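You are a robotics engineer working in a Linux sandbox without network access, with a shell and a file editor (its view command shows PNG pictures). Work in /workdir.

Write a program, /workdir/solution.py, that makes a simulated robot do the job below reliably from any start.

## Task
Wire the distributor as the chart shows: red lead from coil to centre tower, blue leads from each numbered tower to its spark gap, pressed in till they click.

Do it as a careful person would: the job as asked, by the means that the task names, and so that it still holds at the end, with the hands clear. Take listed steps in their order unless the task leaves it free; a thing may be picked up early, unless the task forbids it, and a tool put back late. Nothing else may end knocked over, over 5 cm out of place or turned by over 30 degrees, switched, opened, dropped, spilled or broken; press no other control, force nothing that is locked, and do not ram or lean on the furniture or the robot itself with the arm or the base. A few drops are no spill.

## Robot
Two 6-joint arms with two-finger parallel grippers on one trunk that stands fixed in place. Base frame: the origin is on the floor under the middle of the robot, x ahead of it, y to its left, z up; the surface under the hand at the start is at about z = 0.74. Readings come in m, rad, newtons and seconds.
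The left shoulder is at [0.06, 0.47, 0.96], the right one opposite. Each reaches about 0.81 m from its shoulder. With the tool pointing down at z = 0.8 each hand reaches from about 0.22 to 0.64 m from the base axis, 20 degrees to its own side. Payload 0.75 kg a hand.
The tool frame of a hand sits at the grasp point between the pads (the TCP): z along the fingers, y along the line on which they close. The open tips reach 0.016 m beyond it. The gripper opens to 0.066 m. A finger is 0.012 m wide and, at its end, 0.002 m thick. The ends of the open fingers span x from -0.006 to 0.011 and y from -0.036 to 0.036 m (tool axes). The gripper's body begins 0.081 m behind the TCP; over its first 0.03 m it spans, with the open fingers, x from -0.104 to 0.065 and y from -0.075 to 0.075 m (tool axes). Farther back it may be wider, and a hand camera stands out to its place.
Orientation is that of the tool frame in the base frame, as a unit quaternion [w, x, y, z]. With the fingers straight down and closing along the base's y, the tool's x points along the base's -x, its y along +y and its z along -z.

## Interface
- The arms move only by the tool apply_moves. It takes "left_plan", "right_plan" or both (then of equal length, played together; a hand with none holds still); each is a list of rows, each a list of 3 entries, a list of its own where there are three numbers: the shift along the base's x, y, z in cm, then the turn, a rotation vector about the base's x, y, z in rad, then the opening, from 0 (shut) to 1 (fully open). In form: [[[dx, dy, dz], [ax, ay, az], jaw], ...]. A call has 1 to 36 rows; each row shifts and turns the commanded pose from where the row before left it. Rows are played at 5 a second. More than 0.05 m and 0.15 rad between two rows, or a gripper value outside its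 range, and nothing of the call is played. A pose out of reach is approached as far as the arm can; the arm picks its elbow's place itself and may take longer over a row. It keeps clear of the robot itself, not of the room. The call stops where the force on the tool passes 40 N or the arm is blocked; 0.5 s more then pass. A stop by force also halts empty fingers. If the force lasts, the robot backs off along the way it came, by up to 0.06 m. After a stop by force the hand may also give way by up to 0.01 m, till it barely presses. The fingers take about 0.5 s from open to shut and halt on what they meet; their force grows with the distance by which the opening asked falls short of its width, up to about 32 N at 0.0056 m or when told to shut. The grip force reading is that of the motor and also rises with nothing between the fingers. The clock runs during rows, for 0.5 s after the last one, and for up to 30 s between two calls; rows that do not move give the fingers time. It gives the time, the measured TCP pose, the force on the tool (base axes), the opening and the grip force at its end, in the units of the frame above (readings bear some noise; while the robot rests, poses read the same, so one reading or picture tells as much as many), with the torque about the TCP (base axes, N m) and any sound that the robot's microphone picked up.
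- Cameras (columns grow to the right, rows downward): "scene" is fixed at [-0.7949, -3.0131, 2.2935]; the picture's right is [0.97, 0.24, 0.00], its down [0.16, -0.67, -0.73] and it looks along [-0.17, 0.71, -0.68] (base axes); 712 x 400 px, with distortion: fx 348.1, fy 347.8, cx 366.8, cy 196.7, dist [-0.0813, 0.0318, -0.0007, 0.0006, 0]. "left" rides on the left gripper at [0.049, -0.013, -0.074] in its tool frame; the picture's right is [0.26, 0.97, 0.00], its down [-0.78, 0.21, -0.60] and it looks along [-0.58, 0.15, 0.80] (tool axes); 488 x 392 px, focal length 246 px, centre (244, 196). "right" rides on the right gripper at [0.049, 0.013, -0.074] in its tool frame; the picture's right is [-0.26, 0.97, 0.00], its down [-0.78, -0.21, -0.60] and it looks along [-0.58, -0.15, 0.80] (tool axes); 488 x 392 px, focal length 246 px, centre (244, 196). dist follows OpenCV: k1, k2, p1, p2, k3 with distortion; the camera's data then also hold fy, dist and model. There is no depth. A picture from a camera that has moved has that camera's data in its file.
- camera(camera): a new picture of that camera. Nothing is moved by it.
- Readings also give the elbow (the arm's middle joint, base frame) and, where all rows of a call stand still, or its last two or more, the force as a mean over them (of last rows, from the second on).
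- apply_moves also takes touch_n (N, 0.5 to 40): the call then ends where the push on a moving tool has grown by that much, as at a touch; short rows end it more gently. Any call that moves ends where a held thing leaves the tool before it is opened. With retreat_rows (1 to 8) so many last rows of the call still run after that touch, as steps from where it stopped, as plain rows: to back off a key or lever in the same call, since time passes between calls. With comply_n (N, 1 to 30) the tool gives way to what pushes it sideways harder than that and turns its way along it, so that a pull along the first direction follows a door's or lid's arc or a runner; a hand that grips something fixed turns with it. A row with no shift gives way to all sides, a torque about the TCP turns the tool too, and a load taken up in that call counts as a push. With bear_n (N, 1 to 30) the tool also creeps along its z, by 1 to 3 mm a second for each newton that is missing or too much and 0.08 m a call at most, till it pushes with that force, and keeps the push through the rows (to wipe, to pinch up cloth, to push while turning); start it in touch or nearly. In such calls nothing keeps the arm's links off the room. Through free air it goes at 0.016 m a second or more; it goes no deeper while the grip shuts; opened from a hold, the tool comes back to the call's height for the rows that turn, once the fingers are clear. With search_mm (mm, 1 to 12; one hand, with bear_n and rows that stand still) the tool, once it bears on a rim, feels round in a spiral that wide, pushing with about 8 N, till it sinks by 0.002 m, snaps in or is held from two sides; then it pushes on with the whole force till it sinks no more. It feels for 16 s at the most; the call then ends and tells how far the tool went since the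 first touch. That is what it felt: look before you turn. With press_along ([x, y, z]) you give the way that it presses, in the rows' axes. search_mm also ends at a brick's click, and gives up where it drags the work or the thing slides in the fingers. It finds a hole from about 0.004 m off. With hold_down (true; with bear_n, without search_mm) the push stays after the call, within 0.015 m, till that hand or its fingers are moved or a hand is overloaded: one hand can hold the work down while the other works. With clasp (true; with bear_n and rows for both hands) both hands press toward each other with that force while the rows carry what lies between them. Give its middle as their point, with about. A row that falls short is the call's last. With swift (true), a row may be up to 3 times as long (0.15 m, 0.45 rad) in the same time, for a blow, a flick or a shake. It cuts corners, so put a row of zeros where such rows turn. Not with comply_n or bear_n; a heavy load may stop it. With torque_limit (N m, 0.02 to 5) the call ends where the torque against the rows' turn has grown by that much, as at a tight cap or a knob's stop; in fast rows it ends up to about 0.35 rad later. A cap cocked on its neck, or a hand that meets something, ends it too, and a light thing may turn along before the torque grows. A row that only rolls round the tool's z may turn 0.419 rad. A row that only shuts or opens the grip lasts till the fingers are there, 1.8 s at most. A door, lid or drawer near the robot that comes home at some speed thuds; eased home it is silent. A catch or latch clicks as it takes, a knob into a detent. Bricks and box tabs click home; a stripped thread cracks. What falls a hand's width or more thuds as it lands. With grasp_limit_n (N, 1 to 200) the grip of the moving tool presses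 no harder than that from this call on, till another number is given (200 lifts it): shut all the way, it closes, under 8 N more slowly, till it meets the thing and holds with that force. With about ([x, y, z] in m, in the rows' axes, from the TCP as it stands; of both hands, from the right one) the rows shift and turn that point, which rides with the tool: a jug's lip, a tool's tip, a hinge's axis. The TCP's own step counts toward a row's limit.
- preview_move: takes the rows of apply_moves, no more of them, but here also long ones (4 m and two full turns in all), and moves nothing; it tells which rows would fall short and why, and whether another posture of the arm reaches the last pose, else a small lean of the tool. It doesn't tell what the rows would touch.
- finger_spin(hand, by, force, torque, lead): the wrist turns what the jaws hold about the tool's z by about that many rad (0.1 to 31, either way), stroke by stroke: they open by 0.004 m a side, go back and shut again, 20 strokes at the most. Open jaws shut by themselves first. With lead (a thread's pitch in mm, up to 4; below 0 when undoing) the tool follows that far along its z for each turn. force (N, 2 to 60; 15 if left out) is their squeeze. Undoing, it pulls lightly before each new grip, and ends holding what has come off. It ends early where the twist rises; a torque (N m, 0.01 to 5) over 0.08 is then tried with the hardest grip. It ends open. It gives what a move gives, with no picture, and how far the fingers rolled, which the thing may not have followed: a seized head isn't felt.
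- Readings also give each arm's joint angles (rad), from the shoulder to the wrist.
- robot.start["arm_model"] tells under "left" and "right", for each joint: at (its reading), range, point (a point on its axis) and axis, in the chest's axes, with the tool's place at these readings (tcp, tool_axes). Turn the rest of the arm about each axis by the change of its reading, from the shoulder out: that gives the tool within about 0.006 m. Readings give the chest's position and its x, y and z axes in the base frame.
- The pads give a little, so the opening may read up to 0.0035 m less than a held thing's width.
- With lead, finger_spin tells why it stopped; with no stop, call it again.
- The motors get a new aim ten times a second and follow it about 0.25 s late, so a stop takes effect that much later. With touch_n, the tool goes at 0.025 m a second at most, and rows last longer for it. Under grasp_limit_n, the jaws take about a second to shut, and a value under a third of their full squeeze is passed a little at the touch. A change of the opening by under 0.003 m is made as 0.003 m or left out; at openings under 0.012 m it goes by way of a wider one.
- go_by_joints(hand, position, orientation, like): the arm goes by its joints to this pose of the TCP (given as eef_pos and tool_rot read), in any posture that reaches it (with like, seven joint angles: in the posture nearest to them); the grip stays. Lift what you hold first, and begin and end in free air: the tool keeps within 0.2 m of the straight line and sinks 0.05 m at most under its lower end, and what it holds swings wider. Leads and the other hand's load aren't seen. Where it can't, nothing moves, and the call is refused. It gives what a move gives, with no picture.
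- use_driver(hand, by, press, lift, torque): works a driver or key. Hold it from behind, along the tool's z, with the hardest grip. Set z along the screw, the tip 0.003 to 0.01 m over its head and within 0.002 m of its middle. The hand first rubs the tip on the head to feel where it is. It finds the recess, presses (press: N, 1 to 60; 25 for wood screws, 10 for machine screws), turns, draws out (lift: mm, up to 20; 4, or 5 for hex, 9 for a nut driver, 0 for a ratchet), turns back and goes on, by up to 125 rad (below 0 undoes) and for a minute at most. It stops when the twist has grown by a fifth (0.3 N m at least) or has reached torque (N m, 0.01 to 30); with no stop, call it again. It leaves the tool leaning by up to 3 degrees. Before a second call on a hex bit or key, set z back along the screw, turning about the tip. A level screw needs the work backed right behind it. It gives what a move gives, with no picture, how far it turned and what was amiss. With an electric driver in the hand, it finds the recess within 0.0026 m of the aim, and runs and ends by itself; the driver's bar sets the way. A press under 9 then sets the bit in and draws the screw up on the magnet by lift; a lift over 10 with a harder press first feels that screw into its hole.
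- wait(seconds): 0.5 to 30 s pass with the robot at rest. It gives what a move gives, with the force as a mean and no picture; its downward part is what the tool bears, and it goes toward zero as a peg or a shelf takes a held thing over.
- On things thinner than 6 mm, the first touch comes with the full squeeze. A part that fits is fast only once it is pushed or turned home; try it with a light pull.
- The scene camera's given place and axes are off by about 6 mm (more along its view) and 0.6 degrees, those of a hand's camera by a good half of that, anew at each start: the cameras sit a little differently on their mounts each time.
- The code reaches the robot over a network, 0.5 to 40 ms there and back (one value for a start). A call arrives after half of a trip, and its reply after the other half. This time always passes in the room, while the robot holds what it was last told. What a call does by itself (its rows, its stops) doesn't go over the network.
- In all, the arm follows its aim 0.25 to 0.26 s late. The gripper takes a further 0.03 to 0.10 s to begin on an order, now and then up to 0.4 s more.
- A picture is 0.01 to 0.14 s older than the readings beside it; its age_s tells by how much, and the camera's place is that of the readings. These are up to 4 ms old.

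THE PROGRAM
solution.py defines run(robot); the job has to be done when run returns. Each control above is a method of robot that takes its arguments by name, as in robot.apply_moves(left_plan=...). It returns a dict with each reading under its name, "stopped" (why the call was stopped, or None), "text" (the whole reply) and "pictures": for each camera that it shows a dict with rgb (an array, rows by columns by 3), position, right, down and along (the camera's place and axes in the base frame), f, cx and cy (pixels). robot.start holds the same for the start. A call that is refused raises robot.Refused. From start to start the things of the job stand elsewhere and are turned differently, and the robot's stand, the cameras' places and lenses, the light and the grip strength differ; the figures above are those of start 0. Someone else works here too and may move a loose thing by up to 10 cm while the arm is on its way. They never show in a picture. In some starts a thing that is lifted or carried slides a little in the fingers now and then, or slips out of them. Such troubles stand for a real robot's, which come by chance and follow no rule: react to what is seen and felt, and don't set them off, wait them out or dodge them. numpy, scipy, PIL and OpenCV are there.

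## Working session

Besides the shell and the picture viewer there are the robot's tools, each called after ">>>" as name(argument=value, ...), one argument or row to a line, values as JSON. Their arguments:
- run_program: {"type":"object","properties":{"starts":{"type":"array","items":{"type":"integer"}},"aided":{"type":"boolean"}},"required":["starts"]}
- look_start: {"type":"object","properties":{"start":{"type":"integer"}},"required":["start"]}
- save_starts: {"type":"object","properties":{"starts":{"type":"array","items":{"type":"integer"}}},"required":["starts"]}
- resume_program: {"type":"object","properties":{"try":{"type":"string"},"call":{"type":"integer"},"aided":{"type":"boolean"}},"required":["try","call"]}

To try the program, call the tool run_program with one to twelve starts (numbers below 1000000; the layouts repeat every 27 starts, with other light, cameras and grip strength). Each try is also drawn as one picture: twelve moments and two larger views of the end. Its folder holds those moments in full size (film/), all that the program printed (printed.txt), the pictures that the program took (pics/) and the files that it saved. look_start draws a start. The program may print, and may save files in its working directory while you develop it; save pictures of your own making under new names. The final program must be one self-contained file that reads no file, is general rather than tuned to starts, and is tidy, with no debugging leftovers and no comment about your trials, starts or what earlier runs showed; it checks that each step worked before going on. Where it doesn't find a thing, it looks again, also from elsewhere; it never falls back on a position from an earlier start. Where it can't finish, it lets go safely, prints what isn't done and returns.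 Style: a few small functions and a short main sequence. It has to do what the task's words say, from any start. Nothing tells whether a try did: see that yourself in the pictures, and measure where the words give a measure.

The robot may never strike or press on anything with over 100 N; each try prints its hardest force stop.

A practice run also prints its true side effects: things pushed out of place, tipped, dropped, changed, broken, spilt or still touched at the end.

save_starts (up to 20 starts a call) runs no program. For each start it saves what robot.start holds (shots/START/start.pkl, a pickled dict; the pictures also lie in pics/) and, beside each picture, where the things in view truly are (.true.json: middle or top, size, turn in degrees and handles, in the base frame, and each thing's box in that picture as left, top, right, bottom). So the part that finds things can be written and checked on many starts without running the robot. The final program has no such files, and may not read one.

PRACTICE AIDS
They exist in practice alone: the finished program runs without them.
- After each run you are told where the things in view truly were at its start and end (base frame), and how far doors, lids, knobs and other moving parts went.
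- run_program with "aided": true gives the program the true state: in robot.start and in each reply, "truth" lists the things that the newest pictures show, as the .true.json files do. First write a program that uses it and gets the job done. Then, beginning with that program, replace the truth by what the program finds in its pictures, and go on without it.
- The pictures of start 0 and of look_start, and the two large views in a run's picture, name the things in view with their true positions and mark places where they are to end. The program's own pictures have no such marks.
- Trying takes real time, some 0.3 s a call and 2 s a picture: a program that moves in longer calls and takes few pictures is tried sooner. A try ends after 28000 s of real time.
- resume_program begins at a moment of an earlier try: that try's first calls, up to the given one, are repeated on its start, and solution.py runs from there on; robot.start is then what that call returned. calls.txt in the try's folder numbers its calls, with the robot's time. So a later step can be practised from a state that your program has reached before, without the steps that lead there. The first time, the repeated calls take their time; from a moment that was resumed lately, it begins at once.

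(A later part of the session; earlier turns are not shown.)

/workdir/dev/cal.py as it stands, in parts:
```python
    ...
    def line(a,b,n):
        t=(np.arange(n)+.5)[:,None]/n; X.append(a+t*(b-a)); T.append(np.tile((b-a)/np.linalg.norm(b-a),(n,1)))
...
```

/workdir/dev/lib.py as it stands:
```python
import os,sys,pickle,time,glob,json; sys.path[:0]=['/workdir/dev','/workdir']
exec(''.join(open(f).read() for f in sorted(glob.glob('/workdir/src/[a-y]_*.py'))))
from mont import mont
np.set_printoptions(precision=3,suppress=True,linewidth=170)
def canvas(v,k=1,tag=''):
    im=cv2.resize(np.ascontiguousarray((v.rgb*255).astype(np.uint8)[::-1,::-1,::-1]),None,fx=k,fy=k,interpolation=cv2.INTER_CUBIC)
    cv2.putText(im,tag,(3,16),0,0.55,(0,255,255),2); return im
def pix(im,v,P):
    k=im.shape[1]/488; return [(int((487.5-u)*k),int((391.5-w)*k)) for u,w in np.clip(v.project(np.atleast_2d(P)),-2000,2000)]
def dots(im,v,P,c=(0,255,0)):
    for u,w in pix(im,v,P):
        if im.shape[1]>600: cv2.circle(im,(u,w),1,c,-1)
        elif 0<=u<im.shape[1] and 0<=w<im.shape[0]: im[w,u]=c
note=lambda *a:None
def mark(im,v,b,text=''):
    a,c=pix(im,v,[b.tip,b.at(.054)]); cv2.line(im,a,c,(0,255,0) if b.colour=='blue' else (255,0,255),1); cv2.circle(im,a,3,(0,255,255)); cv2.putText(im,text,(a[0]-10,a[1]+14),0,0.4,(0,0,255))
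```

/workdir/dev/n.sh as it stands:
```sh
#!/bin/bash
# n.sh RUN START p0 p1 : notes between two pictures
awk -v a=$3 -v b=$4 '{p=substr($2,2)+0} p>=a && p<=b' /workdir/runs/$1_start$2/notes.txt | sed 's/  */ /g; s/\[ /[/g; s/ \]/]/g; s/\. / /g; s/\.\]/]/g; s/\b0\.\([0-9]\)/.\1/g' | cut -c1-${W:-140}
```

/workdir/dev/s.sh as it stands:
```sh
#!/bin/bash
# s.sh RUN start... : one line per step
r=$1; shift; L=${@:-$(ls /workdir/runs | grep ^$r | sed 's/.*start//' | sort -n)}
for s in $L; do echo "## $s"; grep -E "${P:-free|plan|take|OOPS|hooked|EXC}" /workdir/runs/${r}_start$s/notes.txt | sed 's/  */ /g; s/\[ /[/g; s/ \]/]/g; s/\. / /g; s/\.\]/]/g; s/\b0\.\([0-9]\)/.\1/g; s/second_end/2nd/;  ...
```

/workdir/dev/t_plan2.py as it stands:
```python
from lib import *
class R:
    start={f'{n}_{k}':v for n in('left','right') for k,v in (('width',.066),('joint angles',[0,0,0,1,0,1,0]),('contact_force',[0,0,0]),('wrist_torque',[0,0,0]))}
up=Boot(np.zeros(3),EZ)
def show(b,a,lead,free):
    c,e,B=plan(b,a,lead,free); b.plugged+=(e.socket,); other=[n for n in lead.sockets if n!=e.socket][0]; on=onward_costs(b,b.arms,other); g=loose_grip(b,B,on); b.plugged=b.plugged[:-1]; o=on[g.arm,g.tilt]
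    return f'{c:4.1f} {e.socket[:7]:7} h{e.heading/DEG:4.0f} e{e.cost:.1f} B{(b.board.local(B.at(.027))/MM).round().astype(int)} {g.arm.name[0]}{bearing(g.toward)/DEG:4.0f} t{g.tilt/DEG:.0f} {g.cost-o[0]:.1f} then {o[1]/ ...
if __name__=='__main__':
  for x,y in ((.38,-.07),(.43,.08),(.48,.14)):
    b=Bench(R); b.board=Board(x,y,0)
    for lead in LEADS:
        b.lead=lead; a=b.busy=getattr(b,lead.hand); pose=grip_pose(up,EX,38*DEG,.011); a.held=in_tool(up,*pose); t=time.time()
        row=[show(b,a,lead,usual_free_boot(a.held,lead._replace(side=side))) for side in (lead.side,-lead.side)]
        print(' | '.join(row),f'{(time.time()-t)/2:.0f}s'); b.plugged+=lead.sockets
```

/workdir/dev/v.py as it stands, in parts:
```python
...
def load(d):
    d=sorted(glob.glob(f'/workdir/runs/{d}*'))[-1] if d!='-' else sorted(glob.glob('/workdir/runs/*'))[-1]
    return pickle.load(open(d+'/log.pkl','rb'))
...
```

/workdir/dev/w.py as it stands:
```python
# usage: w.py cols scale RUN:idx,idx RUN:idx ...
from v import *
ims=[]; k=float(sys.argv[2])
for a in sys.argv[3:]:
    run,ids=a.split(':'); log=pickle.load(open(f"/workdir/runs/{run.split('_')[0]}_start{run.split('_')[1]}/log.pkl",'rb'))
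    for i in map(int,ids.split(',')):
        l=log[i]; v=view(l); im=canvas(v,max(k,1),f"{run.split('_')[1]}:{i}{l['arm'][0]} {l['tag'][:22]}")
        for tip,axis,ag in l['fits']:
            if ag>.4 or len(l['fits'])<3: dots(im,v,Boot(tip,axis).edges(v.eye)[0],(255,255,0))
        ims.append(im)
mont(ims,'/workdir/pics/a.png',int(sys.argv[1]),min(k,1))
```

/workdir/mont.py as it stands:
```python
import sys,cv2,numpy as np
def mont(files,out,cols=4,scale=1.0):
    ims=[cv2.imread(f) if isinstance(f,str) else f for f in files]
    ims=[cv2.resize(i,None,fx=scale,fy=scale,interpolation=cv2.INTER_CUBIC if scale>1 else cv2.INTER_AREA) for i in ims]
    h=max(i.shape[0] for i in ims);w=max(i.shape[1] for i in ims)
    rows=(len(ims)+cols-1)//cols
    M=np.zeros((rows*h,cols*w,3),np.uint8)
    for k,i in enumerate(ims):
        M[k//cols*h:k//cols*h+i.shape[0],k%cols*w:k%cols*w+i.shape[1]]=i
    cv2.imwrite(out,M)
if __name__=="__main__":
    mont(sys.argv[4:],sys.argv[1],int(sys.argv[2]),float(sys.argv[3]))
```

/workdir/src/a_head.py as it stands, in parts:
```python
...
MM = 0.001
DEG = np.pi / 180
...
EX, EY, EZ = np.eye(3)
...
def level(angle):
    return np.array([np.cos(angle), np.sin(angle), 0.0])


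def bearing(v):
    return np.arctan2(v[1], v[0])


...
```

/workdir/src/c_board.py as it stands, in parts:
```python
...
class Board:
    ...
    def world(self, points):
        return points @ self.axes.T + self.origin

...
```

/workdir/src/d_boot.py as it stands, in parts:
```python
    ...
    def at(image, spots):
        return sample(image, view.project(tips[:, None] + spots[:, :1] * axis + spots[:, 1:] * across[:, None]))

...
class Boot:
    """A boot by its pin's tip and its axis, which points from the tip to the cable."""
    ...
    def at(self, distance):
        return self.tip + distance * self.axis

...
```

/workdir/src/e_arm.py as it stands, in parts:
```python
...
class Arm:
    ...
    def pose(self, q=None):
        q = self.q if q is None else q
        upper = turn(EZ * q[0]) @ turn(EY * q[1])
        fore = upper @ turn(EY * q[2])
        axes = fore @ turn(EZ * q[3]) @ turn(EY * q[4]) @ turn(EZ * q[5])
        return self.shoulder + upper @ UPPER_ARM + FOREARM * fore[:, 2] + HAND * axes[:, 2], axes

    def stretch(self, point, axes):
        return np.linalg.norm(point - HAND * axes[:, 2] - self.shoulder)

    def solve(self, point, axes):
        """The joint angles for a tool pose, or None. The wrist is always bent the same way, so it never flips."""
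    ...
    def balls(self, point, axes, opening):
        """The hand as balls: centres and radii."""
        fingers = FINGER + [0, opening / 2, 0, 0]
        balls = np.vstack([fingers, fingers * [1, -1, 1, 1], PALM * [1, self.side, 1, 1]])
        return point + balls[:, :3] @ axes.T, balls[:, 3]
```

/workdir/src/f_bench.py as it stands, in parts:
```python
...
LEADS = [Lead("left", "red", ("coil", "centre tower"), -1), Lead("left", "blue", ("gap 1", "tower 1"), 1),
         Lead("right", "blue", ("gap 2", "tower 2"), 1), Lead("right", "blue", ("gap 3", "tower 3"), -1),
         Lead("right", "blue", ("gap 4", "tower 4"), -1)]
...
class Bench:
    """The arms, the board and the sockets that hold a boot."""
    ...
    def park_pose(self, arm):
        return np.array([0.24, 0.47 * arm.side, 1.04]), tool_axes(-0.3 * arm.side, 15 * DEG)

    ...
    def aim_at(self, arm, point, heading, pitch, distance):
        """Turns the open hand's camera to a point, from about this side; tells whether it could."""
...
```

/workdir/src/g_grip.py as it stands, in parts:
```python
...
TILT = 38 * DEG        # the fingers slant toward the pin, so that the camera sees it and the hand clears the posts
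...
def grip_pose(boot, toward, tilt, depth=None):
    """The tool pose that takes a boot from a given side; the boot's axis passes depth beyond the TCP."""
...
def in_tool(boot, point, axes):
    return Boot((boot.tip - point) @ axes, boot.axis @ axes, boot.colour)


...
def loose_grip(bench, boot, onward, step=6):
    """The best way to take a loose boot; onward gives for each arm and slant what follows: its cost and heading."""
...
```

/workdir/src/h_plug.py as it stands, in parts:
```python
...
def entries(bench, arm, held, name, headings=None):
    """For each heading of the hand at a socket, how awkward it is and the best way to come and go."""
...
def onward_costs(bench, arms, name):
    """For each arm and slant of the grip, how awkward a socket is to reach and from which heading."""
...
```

View /workdir/pics/a.png

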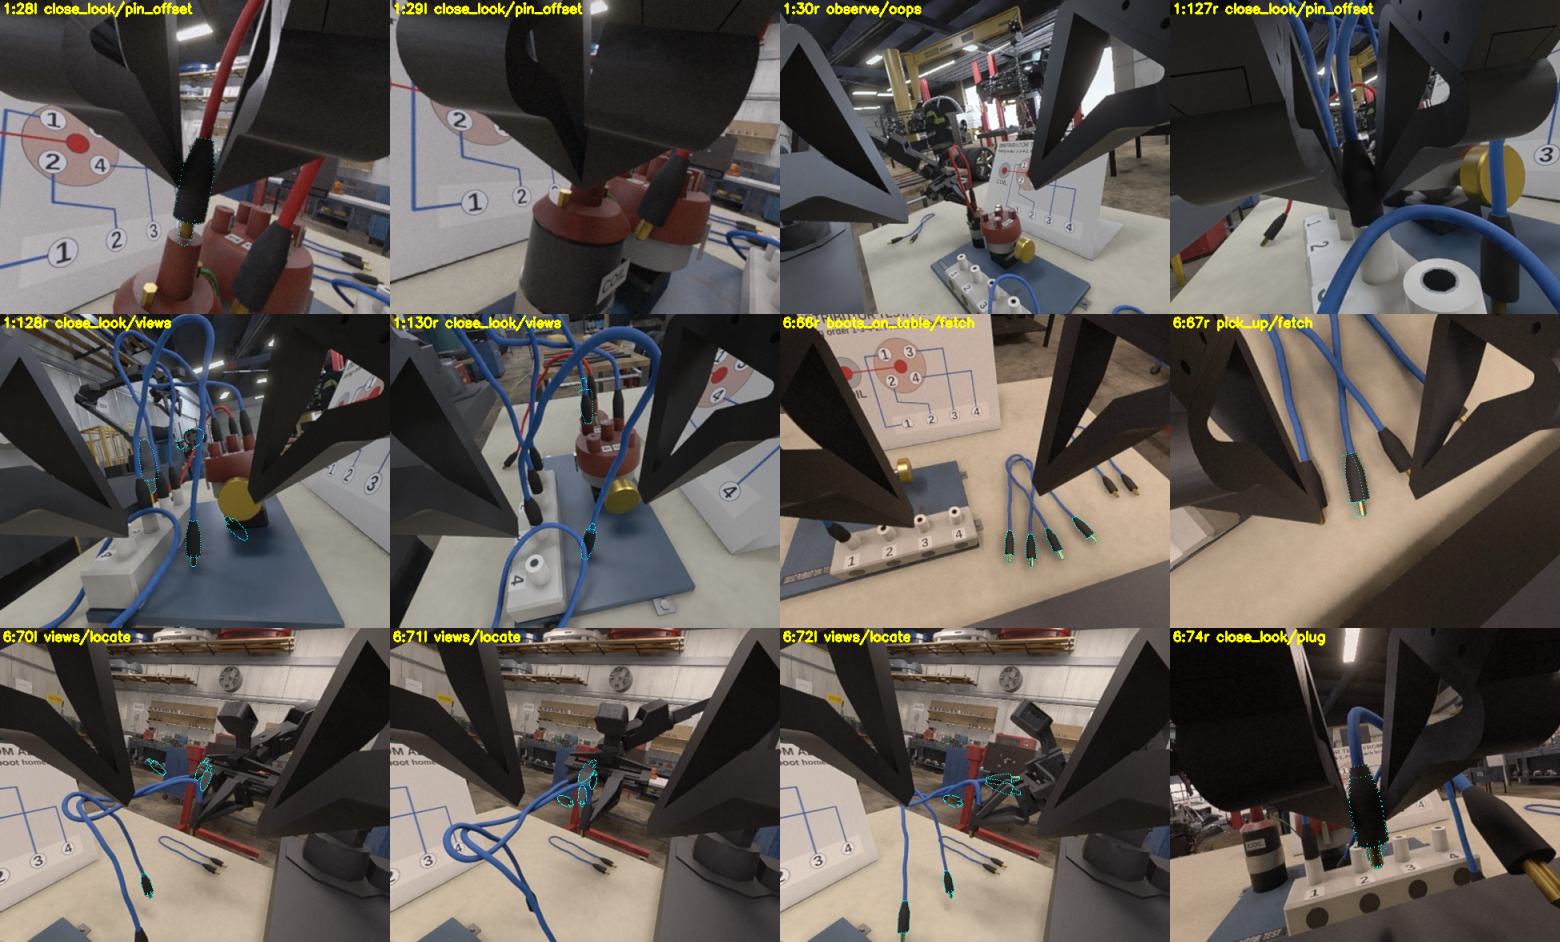

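```bash
cd /workdir && cat dev/top.py; ls runs | sed 's/_start/ /' | awk '{a[$1]=a[$1]" "$2} END{for(k in a) print k, a[k]}' | sort | tail -9;  dev/n.sh 028 1 114 132 | grep -v " off " | cut -d' ' -f2-
```

```text
# top.py RUN start... : top views from the first table looks of each arm
from v import *
ims=[]
for s in sys.argv[2:]:
    log=pickle.load(open(f'/workdir/runs/{sys.argv[1]}_start{s}/log.pkl','rb'))
    X,Y=np.meshgrid(np.arange(.62,.18,-.0016),np.arange(.56,-.56,-.0016),indexing='ij'); P=np.dstack([X,Y,X*0+.745]); out=np.zeros(P.shape); best=np.zeros(X.shape)
    for a in ('left','right'):
        for l in [l for l in log if l['arm']==a and 'on_table' in l['tag']][:3]:
            v=view(l); px=v.project(P); u,w=487-px[...,0],391-px[...,1]
            ok=(u>0)&(u<487)&(w>0)&(w<391); free=(w>225)|((abs(u-244)<65+(225-w)*.25))
            sc=ok*(1+free-np.abs(u-244)/400); m=sc>best; out[m]=sample(v.rgb,px)[m]; best[m]=sc[m]
    im=np.ascontiguousarray((out[...,::-1]*255).astype(np.uint8)); cv2.putText(im,s,(3,20),0,.7,(0,255,255),2); ims.append(im)
mont(ims,'/workdir/pics/a.png',2,1)
020  11 15 4 5
021  5
022  11 15 17 4 5 7
023  0 12 15 17 4 7
024  12 17
025  12 17
026  0 1 13 14 17 19 2 3 6 7 8 9
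027  4
028  1 10 13 14 16 17 18 3 6 7 8 9
p116 ((blue [.386 -.415] 3 .00 -1 0 .21) (blue [.391 -.458] 4 .00 1 0 .21) (blue [.288 -.244] 32 .00 1 5 .99) (blue [.266 -.208] 38 .00
p116 chosen blue [.386 -.415 .746] 38
p119 held [-.1 -.3 10.1] [-.789 .013 -.614] 15.10
p120 seen ((1.72 .96)) pairs ()
p121 seen ((1.96 .95)) pairs (3.41)
p122 free [-1 -64 -79] [-.01 -.16 .99]
p122 plan gap 3 81 cost 2.16 [-1 -90 45] [.16 -.03 .99]
p122 slack [1 12 7 2 6 2] [2 12 6 -8 -2 2]
p123 entry gap 3 cost .07 h 81 w 81
p123 force [-1 -2 .6]
p125 lowered
p126 press 5/6 6/5 12/3 13/3 10/10* 12/8*
p127 ===== 3 5 906.60
p128 seen ((1.71 .87)) pairs ()
p129 seen () pairs ()
p130 seen () pairs ()
p131 seen () pairs ()
p131 way 12 -12.58
p132 seen () pairs ()
```

```bash
cd /workdir && ls runs | sed 's/_start/ /' | awk '{a[$1]=a[$1]" "$2} END{for(k in a) print k, a[k]}' | sort | head -20 | paste -sd'|'; ls shots | paste -sd' '; ls shots/21 shots/21/pics; ls dev | paste -sd' '
```

```text
003  0|004  4|005  4|006  4|007  4|008  4 5 6|009  4|010  4|011  4|012  4|013  4|014  4|015  4|016  4 5 7|017  7|018  4 5 7|019  11 4 5 7|020  11 15 4 5|021  5|022  11 15 17 4 5 7
0 1 10 11 12 13 14 15 16 17 18 19 2 20 21 22 23 24 25 26 27 28 29 3 30 31 4 5 6 7 8 9
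shots/21:
pics
start.pkl

shots/21/pics:
000_left.json
000_left.png
000_left.true.json
000_right.json
000_right.png
000_right.true.json
000_scene.json
000_scene.png
000_scene.true.json
ba.py base.py boards.pkl cal.py calb.py cand.pkl ds.py e1.py e2.py e3.py e4.py e5.py ed.py feas.py i_main_old.py kin.py layouts.pkl lib.py lint.py loose.pkl n.sh p.pkl plan0.py q1.py q2.py q3.py s.sh show.py state.py stats.py t1.py t_arc.py t_bend.py t_board.py t_cal.py t_cand.py t_close.py t_det.py t_det2.py t_g2.py t_hand.py t_hand2.py t_hit.py t_loc.py t_mask.py t_off.py t_plan.py t_plan2.py t_plan3.py t_side.py t_stand.py t_swing.py t_tab.py t_tab2.py t_table.py t_w.py tail.py top.py v.py w.py x1.py x2.py x3.py z.py z2.py zoom.py
```

```bash
cd /workdir && python -c "
import json
d=json.load(open('shots/21/pics/000_scene.true.json'))
print(json.dumps(d)[:1800])
"; python -c "
import pickle
d=pickle.load(open('/workdir/dev/layouts.pkl','rb')); print(type(d), len(d)); print(str(d[21])[:900])"
```

```text
{"time_s": 0.0, "things": [{"name": "red ignition lead", "centre": [0.393, 0.203, 0.744], "corners": [[0.447, 0.248, 0.743], [0.311, 0.188, 0.748], [0.33, 0.148, 0.748], [0.464, 0.219, 0.743]], "top_z": 0.748, "box": [233, 286, 278, 304]}, {"name": "lead boot", "centre": [0.289, 0.177, 0.748], "size": [0.016, 0.016, 0.054], "yaw": -64.0, "tilt": 90, "foot_top_z": [0.74, 0.756], "box": [277, 288, 292, 294]}, {"name": "lead boot", "centre": [0.308, 0.137, 0.748], "size": [0.016, 0.016, 0.054], "yaw": -64.0, "tilt": 90, "foot_top_z": [0.74, 0.756], "box": [274, 283, 288, 289]}, {"name": "blue ignition lead", "centre": [0.532, 0.288, 0.744], "corners": [[0.447, 0.34, 0.748], [0.433, 0.298, 0.748], [0.607, 0.247, 0.743], [0.613, 0.283, 0.743]], "top_z": 0.748, "box": [188, 300, 237, 315]},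 {"name": "lead boot", "centre": [0.423, 0.348, 0.748], "size": [0.016, 0.016, 0.054], "yaw": -109.0, "tilt": 90, "foot_top_z": [0.74, 0.756], "box": [229, 313, 244, 319]}, {"name": "lead boot", "centre": [0.409, 0.306, 0.748], "size": [0.016, 0.016, 0.054], "yaw": -109.0, "tilt": 90, "foot_top_z": [0.74, 0.756], "box": [237, 307, 251, 313]}, {"name": "blue ignition lead", "centre": [0.551, -0.362, 0.744], "corners": [[0.469, -0.306, 0.748], [0.453, -0.347, 0.748], [0.624, -0.407, 0.743], [0.632, -0.371, 0.743]], "top_z": 0.748, "box": [235, 231, 267, 240]}, {"name": "lead boot", "centre": [0.446, -0.297, 0.748], "size": [0.016, 0.016, 0.054], "yaw": -111.0, "tilt": 90, "foot_top_z": [0.74, 0.756]}, {"name": "lead boot", "centre": [0.43, -0.338, 0.748], "size": [0.016, 0.016, 0.054], "yaw": -111.0, "tilt": 90, "foot_top_z": [0.74, 0.756], "box": [272, 235, 279, 238]}, {"name": "blue ignition lead", "centre": [0.434, -0.357, 0.746], "corners": [[0.348, -0.314, 0.748], [0.334, -0.356, 0.748],
<class 'dict'> 27
(array([ 0.48742591, -0.0621579 ,  0.74179199]), {'centre': array([nan, nan, nan]), 'yaw': 0}, [{'name': 'lead boot', 'centre': [0.423, 0.348, 0.748], 'size': [0.016, 0.016, 0.054], 'yaw': -109.0, 'tilt': 90, 'foot_top_z': [0.74, 0.756], 'box': [229, 313, 244, 319]}, {'name': 'lead boot', 'centre': [0.409, 0.306, 0.748], 'size': [0.016, 0.016, 0.054], 'yaw': -109.0, 'tilt': 90, 'foot_top_z': [0.74, 0.756], 'box': [237, 307, 251, 313]}, {'name': 'lead boot', 'centre': [0.289, 0.177, 0.748], 'size': [0.016, 0.016, 0.054], 'yaw': -64.0, 'tilt': 90, 'foot_top_z': [0.74, 0.756], 'box': [277, 288, 292, 294]}, {'name': 'lead boot', 'centre': [0.308, 0.137, 0.748], 'size': [0.016, 0.016, 0.054], 'yaw': -64.0, 'tilt': 90, 'foot_top_z': [0.74, 0.756], 'box': [274, 283, 288, 289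]}, {'name': 'lead boot', 'centre': [0.446, -0.297, 0.748], 'size': [0.016, 0.016, 0.054], 'yaw': -111.0, 'tilt': 90, 'foo
```

```bash
cd /workdir && cat > dev/lay.py <<'E'
from lib import *
ims=[]
for s in range(27):
    im=np.full((200,380,3),255,np.uint8); P=lambda p:(int(190-p[1]*340),int(200-(p[0]-.15)*340))
    T={}
    for c in ('scene','left','right'):
        for t in json.load(open(f'/workdir/shots/{s}/pics/000_{c}.true.json'))['things']: T[(t['name'],tuple(t['centre']))]=t
    k=0
    for t in T.values():
        if 'corners' in t and 'lead' in t['name']:
            C=np.array(t['corners']); col=(0,0,255) if 'red' in t['name'] else [(255,0,0),(0,150,0),(200,0,200),(0,140,255)][k%4]; k+='blue' in t['name']
            cv2.polylines(im,[np.array([P(p) for p in C])],True,col,1)
        elif t['name']=='lead boot':
            d=level((t['yaw']+90)*DEG)*.02; c=np.array(t['centre']); cv2.line(im,P(c-d),P(c+d),(0,0,0),3)
        elif 'size' in t:
            c=np.array(t['centre']); a=level(t['yaw']*DEG)*t['size'][0]/2; b=level((t['yaw']+90)*DEG)*t['size'][1]/2
            if t['size'][0]>.1: cv2.polylines(im,[np.array([P(c+a*i+b*j) for i,j in((1,1),(1,-1),(-1,-1),(-1,1))])],True,(160,160,160),1)
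    cv2.putText(im,str(s),(3,16),0,.55,(0,0,0),2); cv2.rectangle(im,(0,0),(379,199),(0,0,0)); ims.append(im)
mont(ims,'/workdir/pics/a.png',4,1)
E
cd dev && python lay.py
```

```text
(no output)
```

View /workdir/pics/a.png

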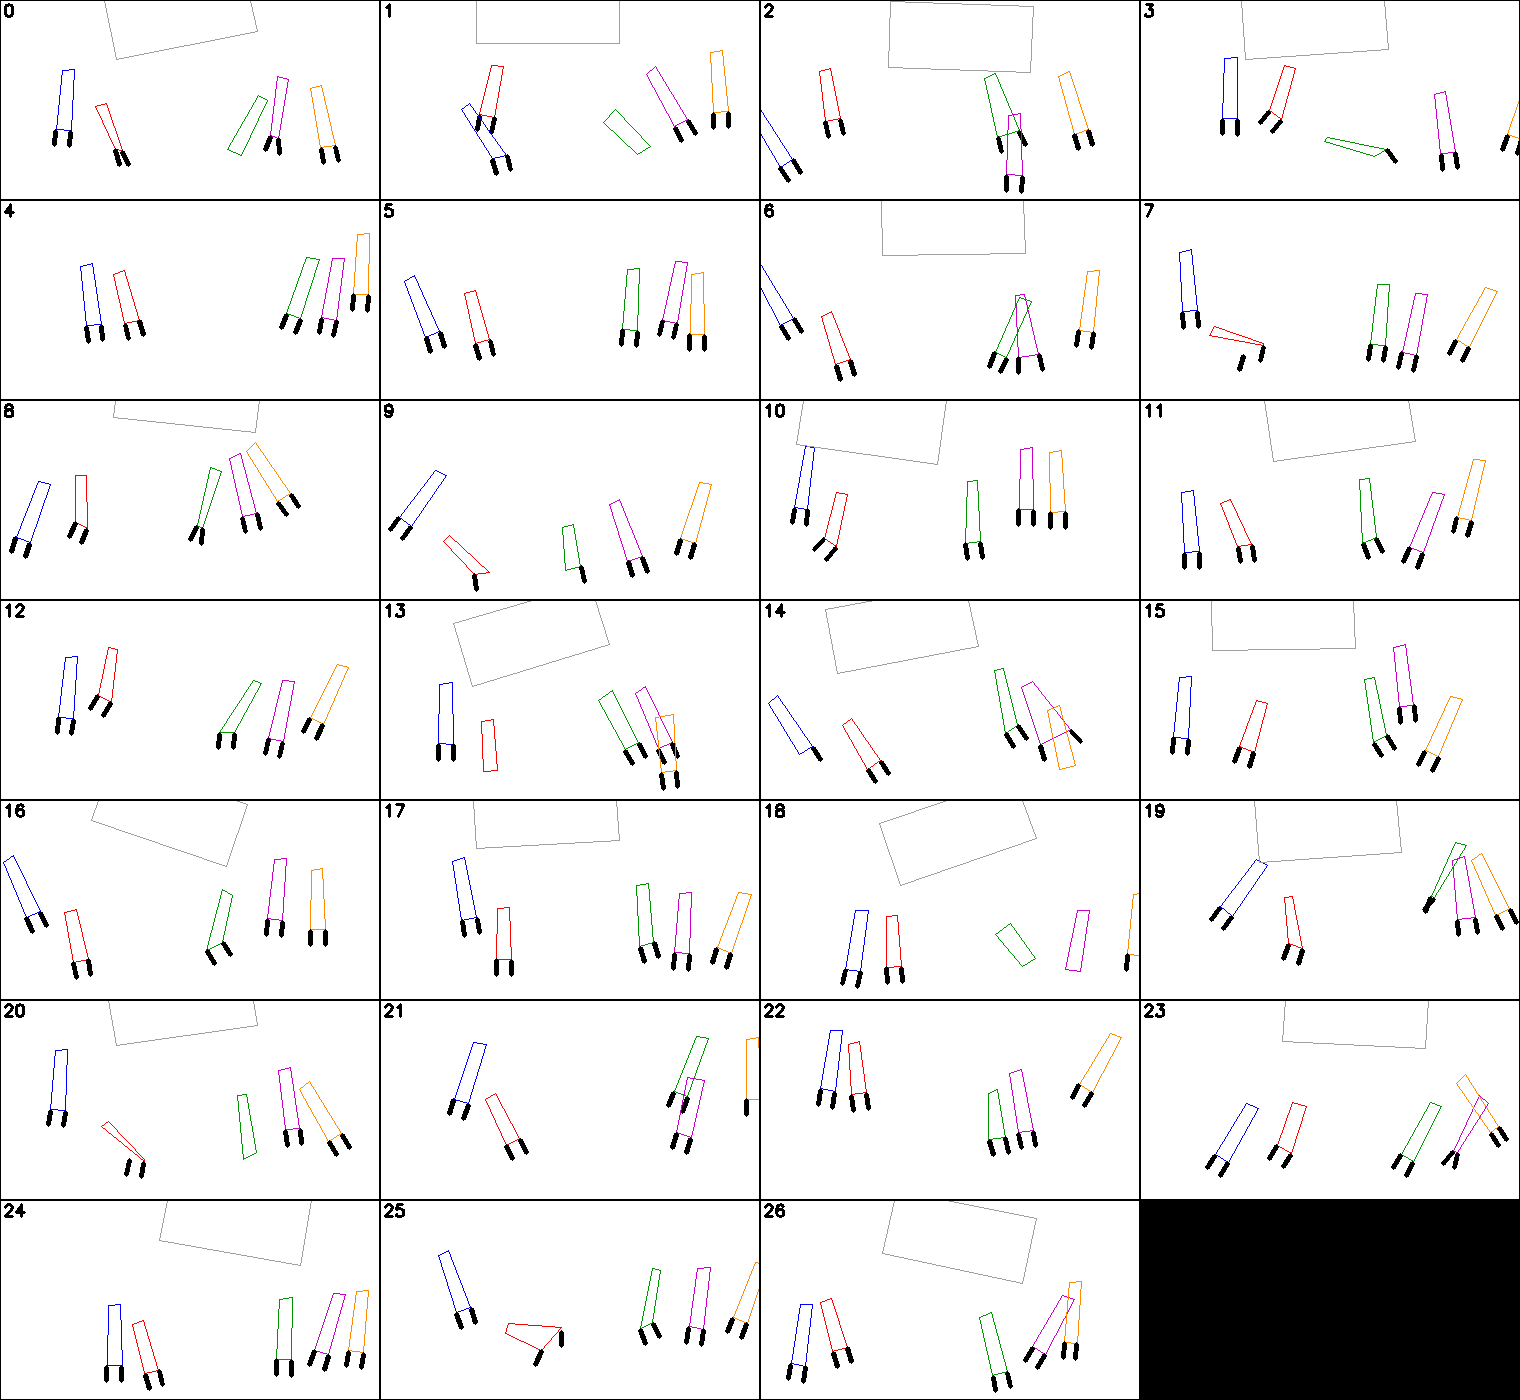

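```bash
cd /workdir && W=200 dev/n.sh 028 1 76 82 | cut -d' ' -f2- | grep -v "hooked .00" | head -16; echo; dev/n.sh 028 10 77 88 | cut -d' ' -f2- | paste -sd'|' | cut -c1-1300; echo;  dev/s.sh 028 3 9 13 14 16 | grep -E "##|OOPS|hooked"; python - <<'E'
import pickle,numpy as np
for s in (1,3,6,7,8,9,10,13,14,16,17,18):
    l=pickle.load(open(f'/workdir/runs/028_start{s}/log.pkl','rb')); print(s,np.round(l[-1]['board'],3),len(l),end='; ')
E
```

```text
p76 held [-.2 .9 7] [-.797 .036 -.603] 15.10
p76 slack [2 13 10 5 5 4] [-2 19 2 15 1 -4]
p77 entry tower 1 cost .16 h -64 w -64
p77 force [-3.8 2.8 .8]
p78 off [-1.1 -2.2 7.8] [-.5 -.3] 120 .80
p79 off [.3 -1.3 5.4] [-.3 -.6] 123 .82
p79 lowered
p80 off [.6 -1.4 -.9] [.1 -.3] 122 .78
p81 off [.1 -0 -2.9] [-0 -.6] 121 .78
p81 press 4/6 5/6 7/5 9/7 14/5 18/2 18/6 19/5 23/3* 27/4*
p82 off [-.7 1.2 -14] [-.1 -1.3] 108 .69
p82 !! (stopped in row 3 (left hand): the force on the tool passed its limit at 55 N (the readings are from after the stop); the commanded pose is now the mea)
p82 hooked .02 [11.1 -10.1 -6.9] [-.26 .23 -.83]
p82 !! (stopped in row 3 (left hand): the force on the tool passed its limit at 50 N (the readings are from after the stop); the commanded pose is now the mea)
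p82 !! (stopped in row 3 (left hand): the force on the tool passed its limit at 54 N (the readings are from after the stop); the commanded pose is now the mea)
p82 !! (stopped in row 6 (left hand): the force on the tool passed its limit at 44 N (the readings are from after the stop); the commanded pose is now the mea)

p77 entry tower 1 cost 9.72 h -69 w -12|p77 force [-2.2 1.2 8.6]|p78 off [2.8 .2 9.4] [-1.8 .2] 99 .76|p79 off [2.2 .1 7.6] [-0 -.3] 113 .79|p80 off [.9 -.1 5.9] [.5 -.1] 112 .77|p80 lowered|p81 off [.8 .5 -.2] [1.2 -0] 100 .76|p82 off [.5 0 -1.4] [1.1 .2] 107 .77|p83 off [.5 -.6 -2.2] [1.1 .5] 104 .78|p83 press 15/2 17/1 20/3 22/4 25/4 27/4 27/5 32/7 32/4 33/5 33/5 33/5 32/5 34/2 34/1 35/2|p84 off [-.5 .8 -9.5] [.7 -.4] 117 .67|p84 press 8/2 12/0 16/2 21/3 21/2 28/3 29/2 32/0 33/1 34/1 34/1 33/1 34/2 34/3 32/0 35/4|p85 off [-.4 .9 -10] [.2 -.6] 120 .69|p85 press 8/2 12/1 16/3 20/1 25/1 29/1 31/4 32/2 35/2 34/3 33/3 32/3 32/5 36/1 35/4 32/4|p86 off [-.3 .6 -10.6] [-.1 -.6] 125 .68|p86 press 9/3 12/1 17/2 21/1 24/2 26/1 33/2 31/3 34/1 35/1 32/2 36/3 32/4 34/1 34/3 34/2|p87 off [-.3 .6 -11.5] [-.5 -.6] 114 .62|p87 OOPS the boot did not snap into the tower 1 second_end/plug/push_home|p88 observed|p88 way 12 -5.99|p88 !! (stopped in row 4 (left hand): the force on the tool passed its limit at 40 N (the readings are from after the stop); the comman|p88 hooked .04 [10.8 -9.6 1.9] [-.07 -.16 -.14]|p88 ===== 1 3 690.00|p88 way 12 -4.47

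## 3
p161 OOPS the lead hangs awkwardly from this boot 1st
## 9
p78 OOPS the left arm did not get through its move (fell short) park/travel/follow/command
p161 OOPS no blue lead can be taken 1st/fetch
p178 OOPS something is in the right hand's way 1st/fetch/pick_up/lift_lead/go
## 13
p35 OOPS there is no boot between the fingers 2nd/take_loose/shut_on/measure_held
p100 OOPS the right arm stop row 5 2nd/take_loose/go/move/follow/command
p106 OOPS the right arm stop row 4 2nd/take_loose/go/move/follow/command
p113 OOPS the left arm stop row 13 2nd/plug/travel/follow/command
p155 OOPS the right arm stop row 1 2nd/plug/travel/follow/command
p163 OOPS the boot sits badly in the fingers 2nd/take_loose/shut_on
p172 OOPS the boot in the fingers can't be made out 2nd/take_loose/shut_on/measure_held
## 14
p108 OOPS something is in the right hand's way 1st/fetch/pick_up/go
## 16
p98 OOPS the boot in the fingers can't be made out 2nd/plug/push_home/pin_offset/measure_held
1 [ 0.434 -0.008  0.01 ] 301; 3 [ 0.431 -0.063  0.014] 193; 6 [0.386 0.085 0.003] 259; 7 [0.432 0.088 0.011] 241; 8 [ 0.483  0.136 -0.006] 301; 9 [0.384 0.141 0.001] 232; 10 [ 0.433  0.135 -0.003] 301; 13 [0.39  0.039 0.004] 228; 14 [ 0.384  0.033 -0.004] 177; 16 [ 0.428  0.085 -0.001] 211; 17 [ 0.431 -0.007  0.024] 230; 18 [ 0.385 -0.064  0.001] 301; 
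```

```bash
cd /workdir && grep -h "out of reach" runs/02[68]_*/notes.txt | sed 's/.*(row [0-9]*: //; s/;.*//' | sort | uniq -c; W=200 dev/n.sh 028 9 78 78 | head; cat > dev/t_self.py <<'E'
from t_plan2 import *
import lib
b=Bench(R); b.board=Board(.432,.088,.011); b.plugged=('coil','centre tower','gap 1'); b.lead=LEADS[1]; a=b.busy=b.left
a.reading=a.solve(*b.park_pose(a))
def follow(path):
    for k,q in enumerate(path):
        p,ax=a.pose(q); c,r=a.balls(p,ax,.066); print(k+1,p.round(3),q.round(2),round(a.stretch(p,ax),3),round((np.hypot(*(c-a.shoulder)[:,:2].T)-r).min(),3))
    raise SystemExit
a.follow=follow
B=Boot(b.board.world(np.array([-48,82,14])*MM),np.array([.08,.17,.98]),'blue'); on=onward_costs(b,b.arms,'tower 1'); g=loose_grip(b,B,on); h=bearing(g.toward+.3*level(on[g.arm,TILT][1]))
b.aim_at(a,B.at(.027),h+20*DEG,48*DEG,.23)
E
cd dev; python t_self.py
```

```text
      2 joint 1 at its end (1 is at the shoulder)
      5 joint 2 at its end (1 is at the shoulder)
      4 joint 4 at its end (1 is at the shoulder)
     18 joint 5 at its end (1 is at the shoulder)
      5 joint 5, 6 at its end (1 is at the shoulder)
     24 joint 6 at its end (1 is at the shoulder)
      3 the arm can't take that pose from this posture
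     18 the arm is stretched
     70 the arm would meet the robot's body
c280 p78 off [-1.5 .9 -13.9] [1.2 -.3] 89 .81
c290 p78 !! (left hand out of reach, approached as far as the arm can: row 23 (row 23: the arm would meet the robot's body; short by .009 m and .035 rad))
c290 p78 OOPS the left arm did not get through its move (fell short) park/travel/follow/command
c296 p78 ===== 2 4 565.20
1 [0.24 0.47 1.04] [ 0.11 -0.79  2.3  -0.1   1.38  0.42] 0.302 0.092
2 [0.239 0.468 1.039] [ 0.09 -0.81  2.32 -0.09  1.36  0.4 ] 0.297 0.087
3 [0.239 0.466 1.038] [ 0.06 -0.85  2.35 -0.08  1.31  0.38] 0.289 0.077
4 [0.238 0.463 1.036] [ 0.02 -0.91  2.38 -0.05  1.26  0.35] 0.278 0.064
5 [0.237 0.459 1.034] [-0.04 -0.97  2.43 -0.02  1.2   0.3 ] 0.265 0.05
6 [0.235 0.455 1.031] [-0.1  -1.04  2.49  0.01  1.13  0.25] 0.251 0.035
7 [0.234 0.45  1.027] [-0.17 -1.11  2.55  0.06  1.06  0.19] 0.234 0.021
8 [0.233 0.445 1.023] [-0.24 -1.18  2.61  0.1   1.    0.13] 0.217 0.008
9 [0.233 0.439 1.019] [-0.32 -1.25  2.67  0.16  0.93  0.05] 0.2 -0.004
10 [0.232 0.433 1.014] [-0.4  -1.31  2.73  0.22  0.86 -0.03] 0.182 -0.013
11 [0.232 0.427 1.008] [-0.47 -1.36  2.79  0.28  0.81 -0.12] 0.165 -0.019
12 [0.232 0.419 1.002] [-0.55 -1.4   2.84  0.35  0.75 -0.21] 0.15 -0.023
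13 [0.233 0.412 0.996] [-0.62 -1.42  2.88  0.42  0.7  -0.31] 0.137 -0.025
14 [0.234 0.404 0.989] [-0.68 -1.43  2.92  0.49  0.66 -0.42] 0.126 -0.024
15 [0.234 0.395 0.983] [-0.74 -1.41  2.95  0.57  0.62 -0.53] 0.117 -0.021
16 [0.235 0.386 0.976] [-0.8  -1.37  2.97  0.65  0.59 -0.64] 0.111 -0.017
17 [0.235 0.377 0.97 ] [-0.85 -1.31  2.98  0.73  0.56 -0.75] 0.108 -0.011
18 [0.235 0.368 0.964] [-0.9  -1.24  2.98  0.81  0.53 -0.87] 0.107 -0.004
19 [0.236 0.359 0.957] [-0.94 -1.16  2.98  0.89  0.51 -0.98] 0.108 0.005
20 [0.236 0.35  0.951] [-0.97 -1.07  2.97  0.97  0.49 -1.1 ] 0.11 0.014
21 [0.237 0.34  0.945] [-1.   -0.98  2.96  1.06  0.48 -1.22] 0.114 0.024
22 [0.237 0.331 0.939] [-1.03 -0.89  2.95  1.14  0.46 -1.33] 0.118 0.035
23 [0.238 0.322 0.932] [-1.06 -0.81  2.93  1.21  0.45 -1.44] 0.123 0.045
24 [0.239 0.313 0.926] [-1.08 -0.73  2.92  1.29  0.45 -1.55] 0.127 0.055
25 [0.24  0.304 0.92 ] [-1.09 -0.65  2.9   1.37  0.44 -1.65] 0.132 0.064
26 [0.24  0.296 0.915] [-1.11 -0.59  2.88  1.44  0.44 -1.75] 0.137 0.073
27 [0.241 0.288 0.909] [-1.12 -0.52  2.87  1.5   0.44 -1.85] 0.141 0.081
28 [0.242 0.281 0.904] [-1.14 -0.47  2.85  1.57  0.44 -1.94] 0.146 0.089
29 [0.242 0.275 0.9  ] [-1.15 -0.42  2.84  1.62  0.44 -2.02] 0.15 0.096
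30 [0.243 0.269 0.895] [-1.16 -0.37  2.83  1.68  0.45 -2.09] 0.153 0.102
31 [0.243 0.263 0.892] [-1.17 -0.33  2.82  1.73  0.45 -2.16] 0.156 0.107
32 [0.243 0.258 0.888] [-1.17 -0.3   2.81  1.77  0.46 -2.22] 0.159 0.111
33 [0.244 0.254 0.885] [-1.18 -0.27  2.8   1.8   0.47 -2.27] 0.161 0.115
34 [0.244 0.251 0.883] [-1.19 -0.25  2.79  1.83  0.47 -2.32] 0.163 0.118
35 [0.244 0.248 0.881] [-1.19 -0.23  2.79  1.86  0.48 -2.35] 0.165 0.12
36 [0.244 0.246 0.879] [-1.19 -0.21  2.79  1.87  0.48 -2.37] 0.166 0.122
37 [0.244 0.245 0.879] [-1.2  -0.21  2.78  1.88  0.49 -2.39] 0.166 0.123
38 [0.244 0.245 0.878] [-1.2  -0.2   2.78  1.89  0.49 -2.39] 0.166 0.123
```

```bash
cd /workdir && python -c "
import pickle
d=pickle.load(open('/workdir/dev/layouts.pkl','rb')); print({k:tuple(v[0][:2].round(2).tolist()) for k,v in d.items()})"; grep -hE "entry tower" runs/028_*/notes.txt | awk '{print $5, "h"$9, "w"$11, $7}' | sort | paste -sd'|'; cat > dev/t_ent.py <<'E'
from t_plan2 import *
for x,y in ((.38,-.07),(.43,.08),(.48,.14)):
    b=Bench(R); b.board=Board(x,y,0); print(x,y)
    for lead in LEADS:
        b.lead=lead; b.plugged+=lead.sockets[:1]
        if lead.colour=='blue':
          for a in b.arms:
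            for t in (38,22):
                held=in_tool(up,*grip_pose(up,EX,t*DEG,.01)); es=[e for e in entries(b,a,held,lead.sockets[1]) if e.cost<10]
                if es: print(' ',lead.sockets[1][-1],a.name[0],t,' '.join(f'{e.heading/DEG:.0f}:{e.cost:.0f}' for e in es))
        b.plugged+=lead.sockets[1:]
E
cd dev; python t_ent.py
```

```text
{0: (0.44, 0.04), 1: (0.43, -0.02), 2: (0.38, 0.08), 3: (0.43, -0.07), 4: (0.48, -0.07), 5: (0.48, 0.04), 6: (0.39, 0.08), 7: (0.43, 0.08), 8: (0.48, 0.14), 9: (0.38, 0.14), 10: (0.44, 0.14), 11: (0.44, 0.08), 12: (0.47, 0.03), 13: (0.38, 0.04), 14: (0.38, 0.04), 15: (0.43, 0.08), 16: (0.43, 0.09), 17: (0.42, -0.02), 18: (0.38, -0.06), 19: (0.43, -0.06), 20: (0.43, 0.03), 21: (0.49, -0.06), 22: (0.49, 0.03), 23: (0.44, -0.01), 24: (0.39, -0.05), 25: (0.48, -0.06), 26: (0.38, 0.08)}
1 h-29 w-29 4.51|1 h-29 w-57 2.64|1 h-29 w-58 2.99|1 h-30 w-30 2.64|1 h-30 w-30 3.05|1 h-30 w-30 5.37|1 h-30 w-30 6.72|1 h-30 w-58 2.60|1 h-30 w-59 2.82|1 h-42 w-42 5.12|1 h-64 w-64 0.16|1 h-69 w-12 9.72|2 h-52 w-52 1.40|2 h-52 w-52 1.94|2 h-54 w-54 0.89|2 h-60 w-60 1.10|2 h106 w106 0.88|2 h43 w43 3.93|2 h65 w122 1.59|2 h65 w122 1.75|2 h69 w69 1.05|2 h70 w70 1.08|2 h73 w73 1.11|2 h76 w76 1.15|3 h100 w100 0.65|3 h100 w100 0.66|3 h101 w101 0.62|3 h101 w101 0.66|3 h60 w117 5.10|3 h75 w75 0.87|3 h75 w75 0.88|3 h81 w81 0.77|3 h85 w85 0.70|3 h85 w85 0.78|3 h95 w95 0.67|4 h100 w100 1.18|4 h100 w100 1.95|4 h100 w100 2.46|4 h101 w101 1.13|4 h101 w101 2.19|4 h103 w103 2.15|4 h110 w110 2.08|4 h113 w113 0.20|4 h25 w25 9.89|4 h90 w118 1.94
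0.38 -0.07
  1 l 38 -25:8 -30:5 -35:6 -40:8 -45:10
  1 l 22 -20:9 -25:6 -30:2 -35:2 -40:3 -45:9
  2 l 38 -5:8 -10:5 -15:5 -20:5 -25:5 -30:4 -35:4 -40:4 -45:6 -65:8 -70:7 -75:7 -80:6 -85:7 -90:8 -95:8 -100:10 -105:10
  2 l 22 -5:8 -10:5 -15:5 -20:4 -25:4 -30:3 -35:2 -40:1 -45:3 -65:4 -70:2 -75:3
  2 r 38 -10:5 -5:8 70:9 75:7 80:9
  2 r 22 -10:5 -5:8 70:10 75:9
  3 r 38 55:5 60:2 65:1 70:1 75:1 80:1 85:1 90:1 95:1 100:1 105:1 110:1 115:1
  3 r 22 55:5 60:1 65:1 70:1 75:1 80:1 85:1 90:1 95:1 100:1 105:1 110:1
  4 l 38 0:8 -5:7 -10:7 -15:7 -20:7 -25:7 -30:7 -35:6 -40:6 -45:7
  4 l 22 5:10 0:8 -5:8 -10:8 -15:7 -20:7 -25:7 -30:8 -35:7 -40:7 -45:6
  4 r 38 -10:7 -5:7 0:7 5:7 10:7 15:7 20:7 25:9 80:7 85:3 90:2 95:2 100:2 105:2 110:2 115:3
  4 r 22 -10:8 -5:8 0:8 5:8 10:7 15:8 20:7 25:9 80:7 85:2 90:1 95:1 100:1 105:1 110:1 115:1
0.43 0.08
  1 l 38 -25:10 -30:10 -55:9 -60:7 -65:9
  1 l 22 -20:9 -25:6 -30:7
  2 l 38 -5:8 -10:5 -15:5 -20:5 -25:5 -30:6 -50:6 -55:3 -60:3 -65:4 -70:6 -75:7 -80:6 -85:7 -90:8 -95:8 -100:10 -105:10
  2 l 22 -5:8 -10:5 -15:5 -20:4 -25:4 -30:5 -55:2 -60:1 -65:1 -70:2 -75:3
  2 r 38 70:9 75:7 80:9
  2 r 22 75:9
  3 r 38 50:9 55:4 60:1 65:1 70:1 75:1 80:1 85:1 90:2 95:4
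  3 r 22 55:8 60:3 65:1 70:1 75:1 80:1 85:1 90:1 95:1 100:3
  4 l 38 10:7 5:7 0:7 -5:7 -10:7 -15:7 -20:7 -25:7 -30:9
  4 l 22 10:7 5:8 0:8 -5:8 -10:8 -15:7 -20:7 -25:7 -30:8
  4 r 38 0:9 5:7 10:7 15:7 20:7 25:9 80:7 85:3 90:2 95:2 100:2 105:3 110:6
  4 r 22 0:8 5:8 10:7 15:8 20:7 25:9 80:7 85:2 90:1 95:1 100:1 105:1 110:2 115:5
0.48 0.14
  1 l 38 -45:8 -50:7 -55:8 -60:7 -65:9
  1 l 22 -40:7 -45:6
  2 l 38 -5:8 -10:5 -15:5 -20:6 -25:9 -45:5 -50:2 -55:2 -60:3 -65:4 -70:6 -75:7 -80:6 -85:7 -90:8 -95:8 -100:10 -105:10
  2 l 22 -5:8 -10:5 -15:5 -20:6 -25:9 -45:3 -50:1 -55:1 -60:1 -65:1 -70:2 -75:3
  3 r 22 55:10 60:4 65:3 70:4
  4 l 38 10:7 5:7 0:7 -5:7 -10:7 -15:7 -20:8 -25:9
  4 l 22 10:7 5:8 0:8 -5:8 -10:8 -15:7 -20:8 -25:9
  4 r 22 20:10 25:10 80:7 85:4
```

```bash
cd /workdir && dev/n.sh 028 8 83 104 | cut -d' ' -f2- | paste -sd'|' | cut -c1-1300; python dev/w.py 4 0.8 028_8:88,90,91,94,95,96,174,112 028_6:95,103,170,172
```

```text
p83 off [-.5 -5.8 -.6] [1.3 2.5] 166 .68|p84 off [-.7 -6.4 -.6] [1.1 2.5] 161 .65|p84 lowered|p85 off [-.5 -6.1 -.6] [.9 2.4] 166 .68|p86 off [2.2 -1.3 -.8] [1 1.6] 103 .67|p87 off [1.3 1.5 -2.6] [.1 1] 117 .67|p87 press 10/4 8/7 9/8 11/10* 16/3*|p88 off [-.6 -1.5 -15.4] [.5 1.6] 121 .62|p88 ===== 2 5 534.60|p89 seen ((2.00 .83)) pairs ()|p89 way 2 -.20|p90 seen ((.68 .36) (.62 .56)) pairs (2.38 -5.05)|p90 take l [-123 0 29] [-.16 .04 .99] cost 5.03 h 30 .12 38 28|p90 way 2 -.20|p91 refound [-122 1 28] [-.18 .02 .98] .70|p92 refound [-122 0 28] [-.19 .01 .98] .67|p93 refound [-122 1 28] [-.19 .01 .98] .71|p94 held [-.3 1.3 7.6] [-.784 .016 -.621] 15.10|p94 way 2 -2.26|p94 slack [1 8 9 2 2 2] [-4 13 8 11 -2 -4]|p95 entry tower 2 cost 1.94 h -52 w -52|p95 force [-2.8 2 -.7]|p96 off [-.8 -.8 6.2] [0 -.4] 130 .65|p97 off [.9 -1.7 3.8] [-0 0] 124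 .75|p98 off [-1 1 .4] [.3 -.3] 122 .75|p99 off [-2.3 1.4 -.9] [.7 0] 116 .76|p100 off [-2.1 2.3 -.4] [.6 .3] 125 .77|p101 off [-2.6 2.5 -.1] [-.2 .8] 119 .74|p102 off [-2.8 2.7 0] [-.6 1.3] 129 .74|p102 lowered|p103 off [-1.9 1.8 -.1] [-1.2 2] 119 .73|p104 off [-.2 .3 -2.5] [-.8 1.7] 128 .70|p104 press 5/1 7/1 10/7 14/1 11/10* 14/6*
```

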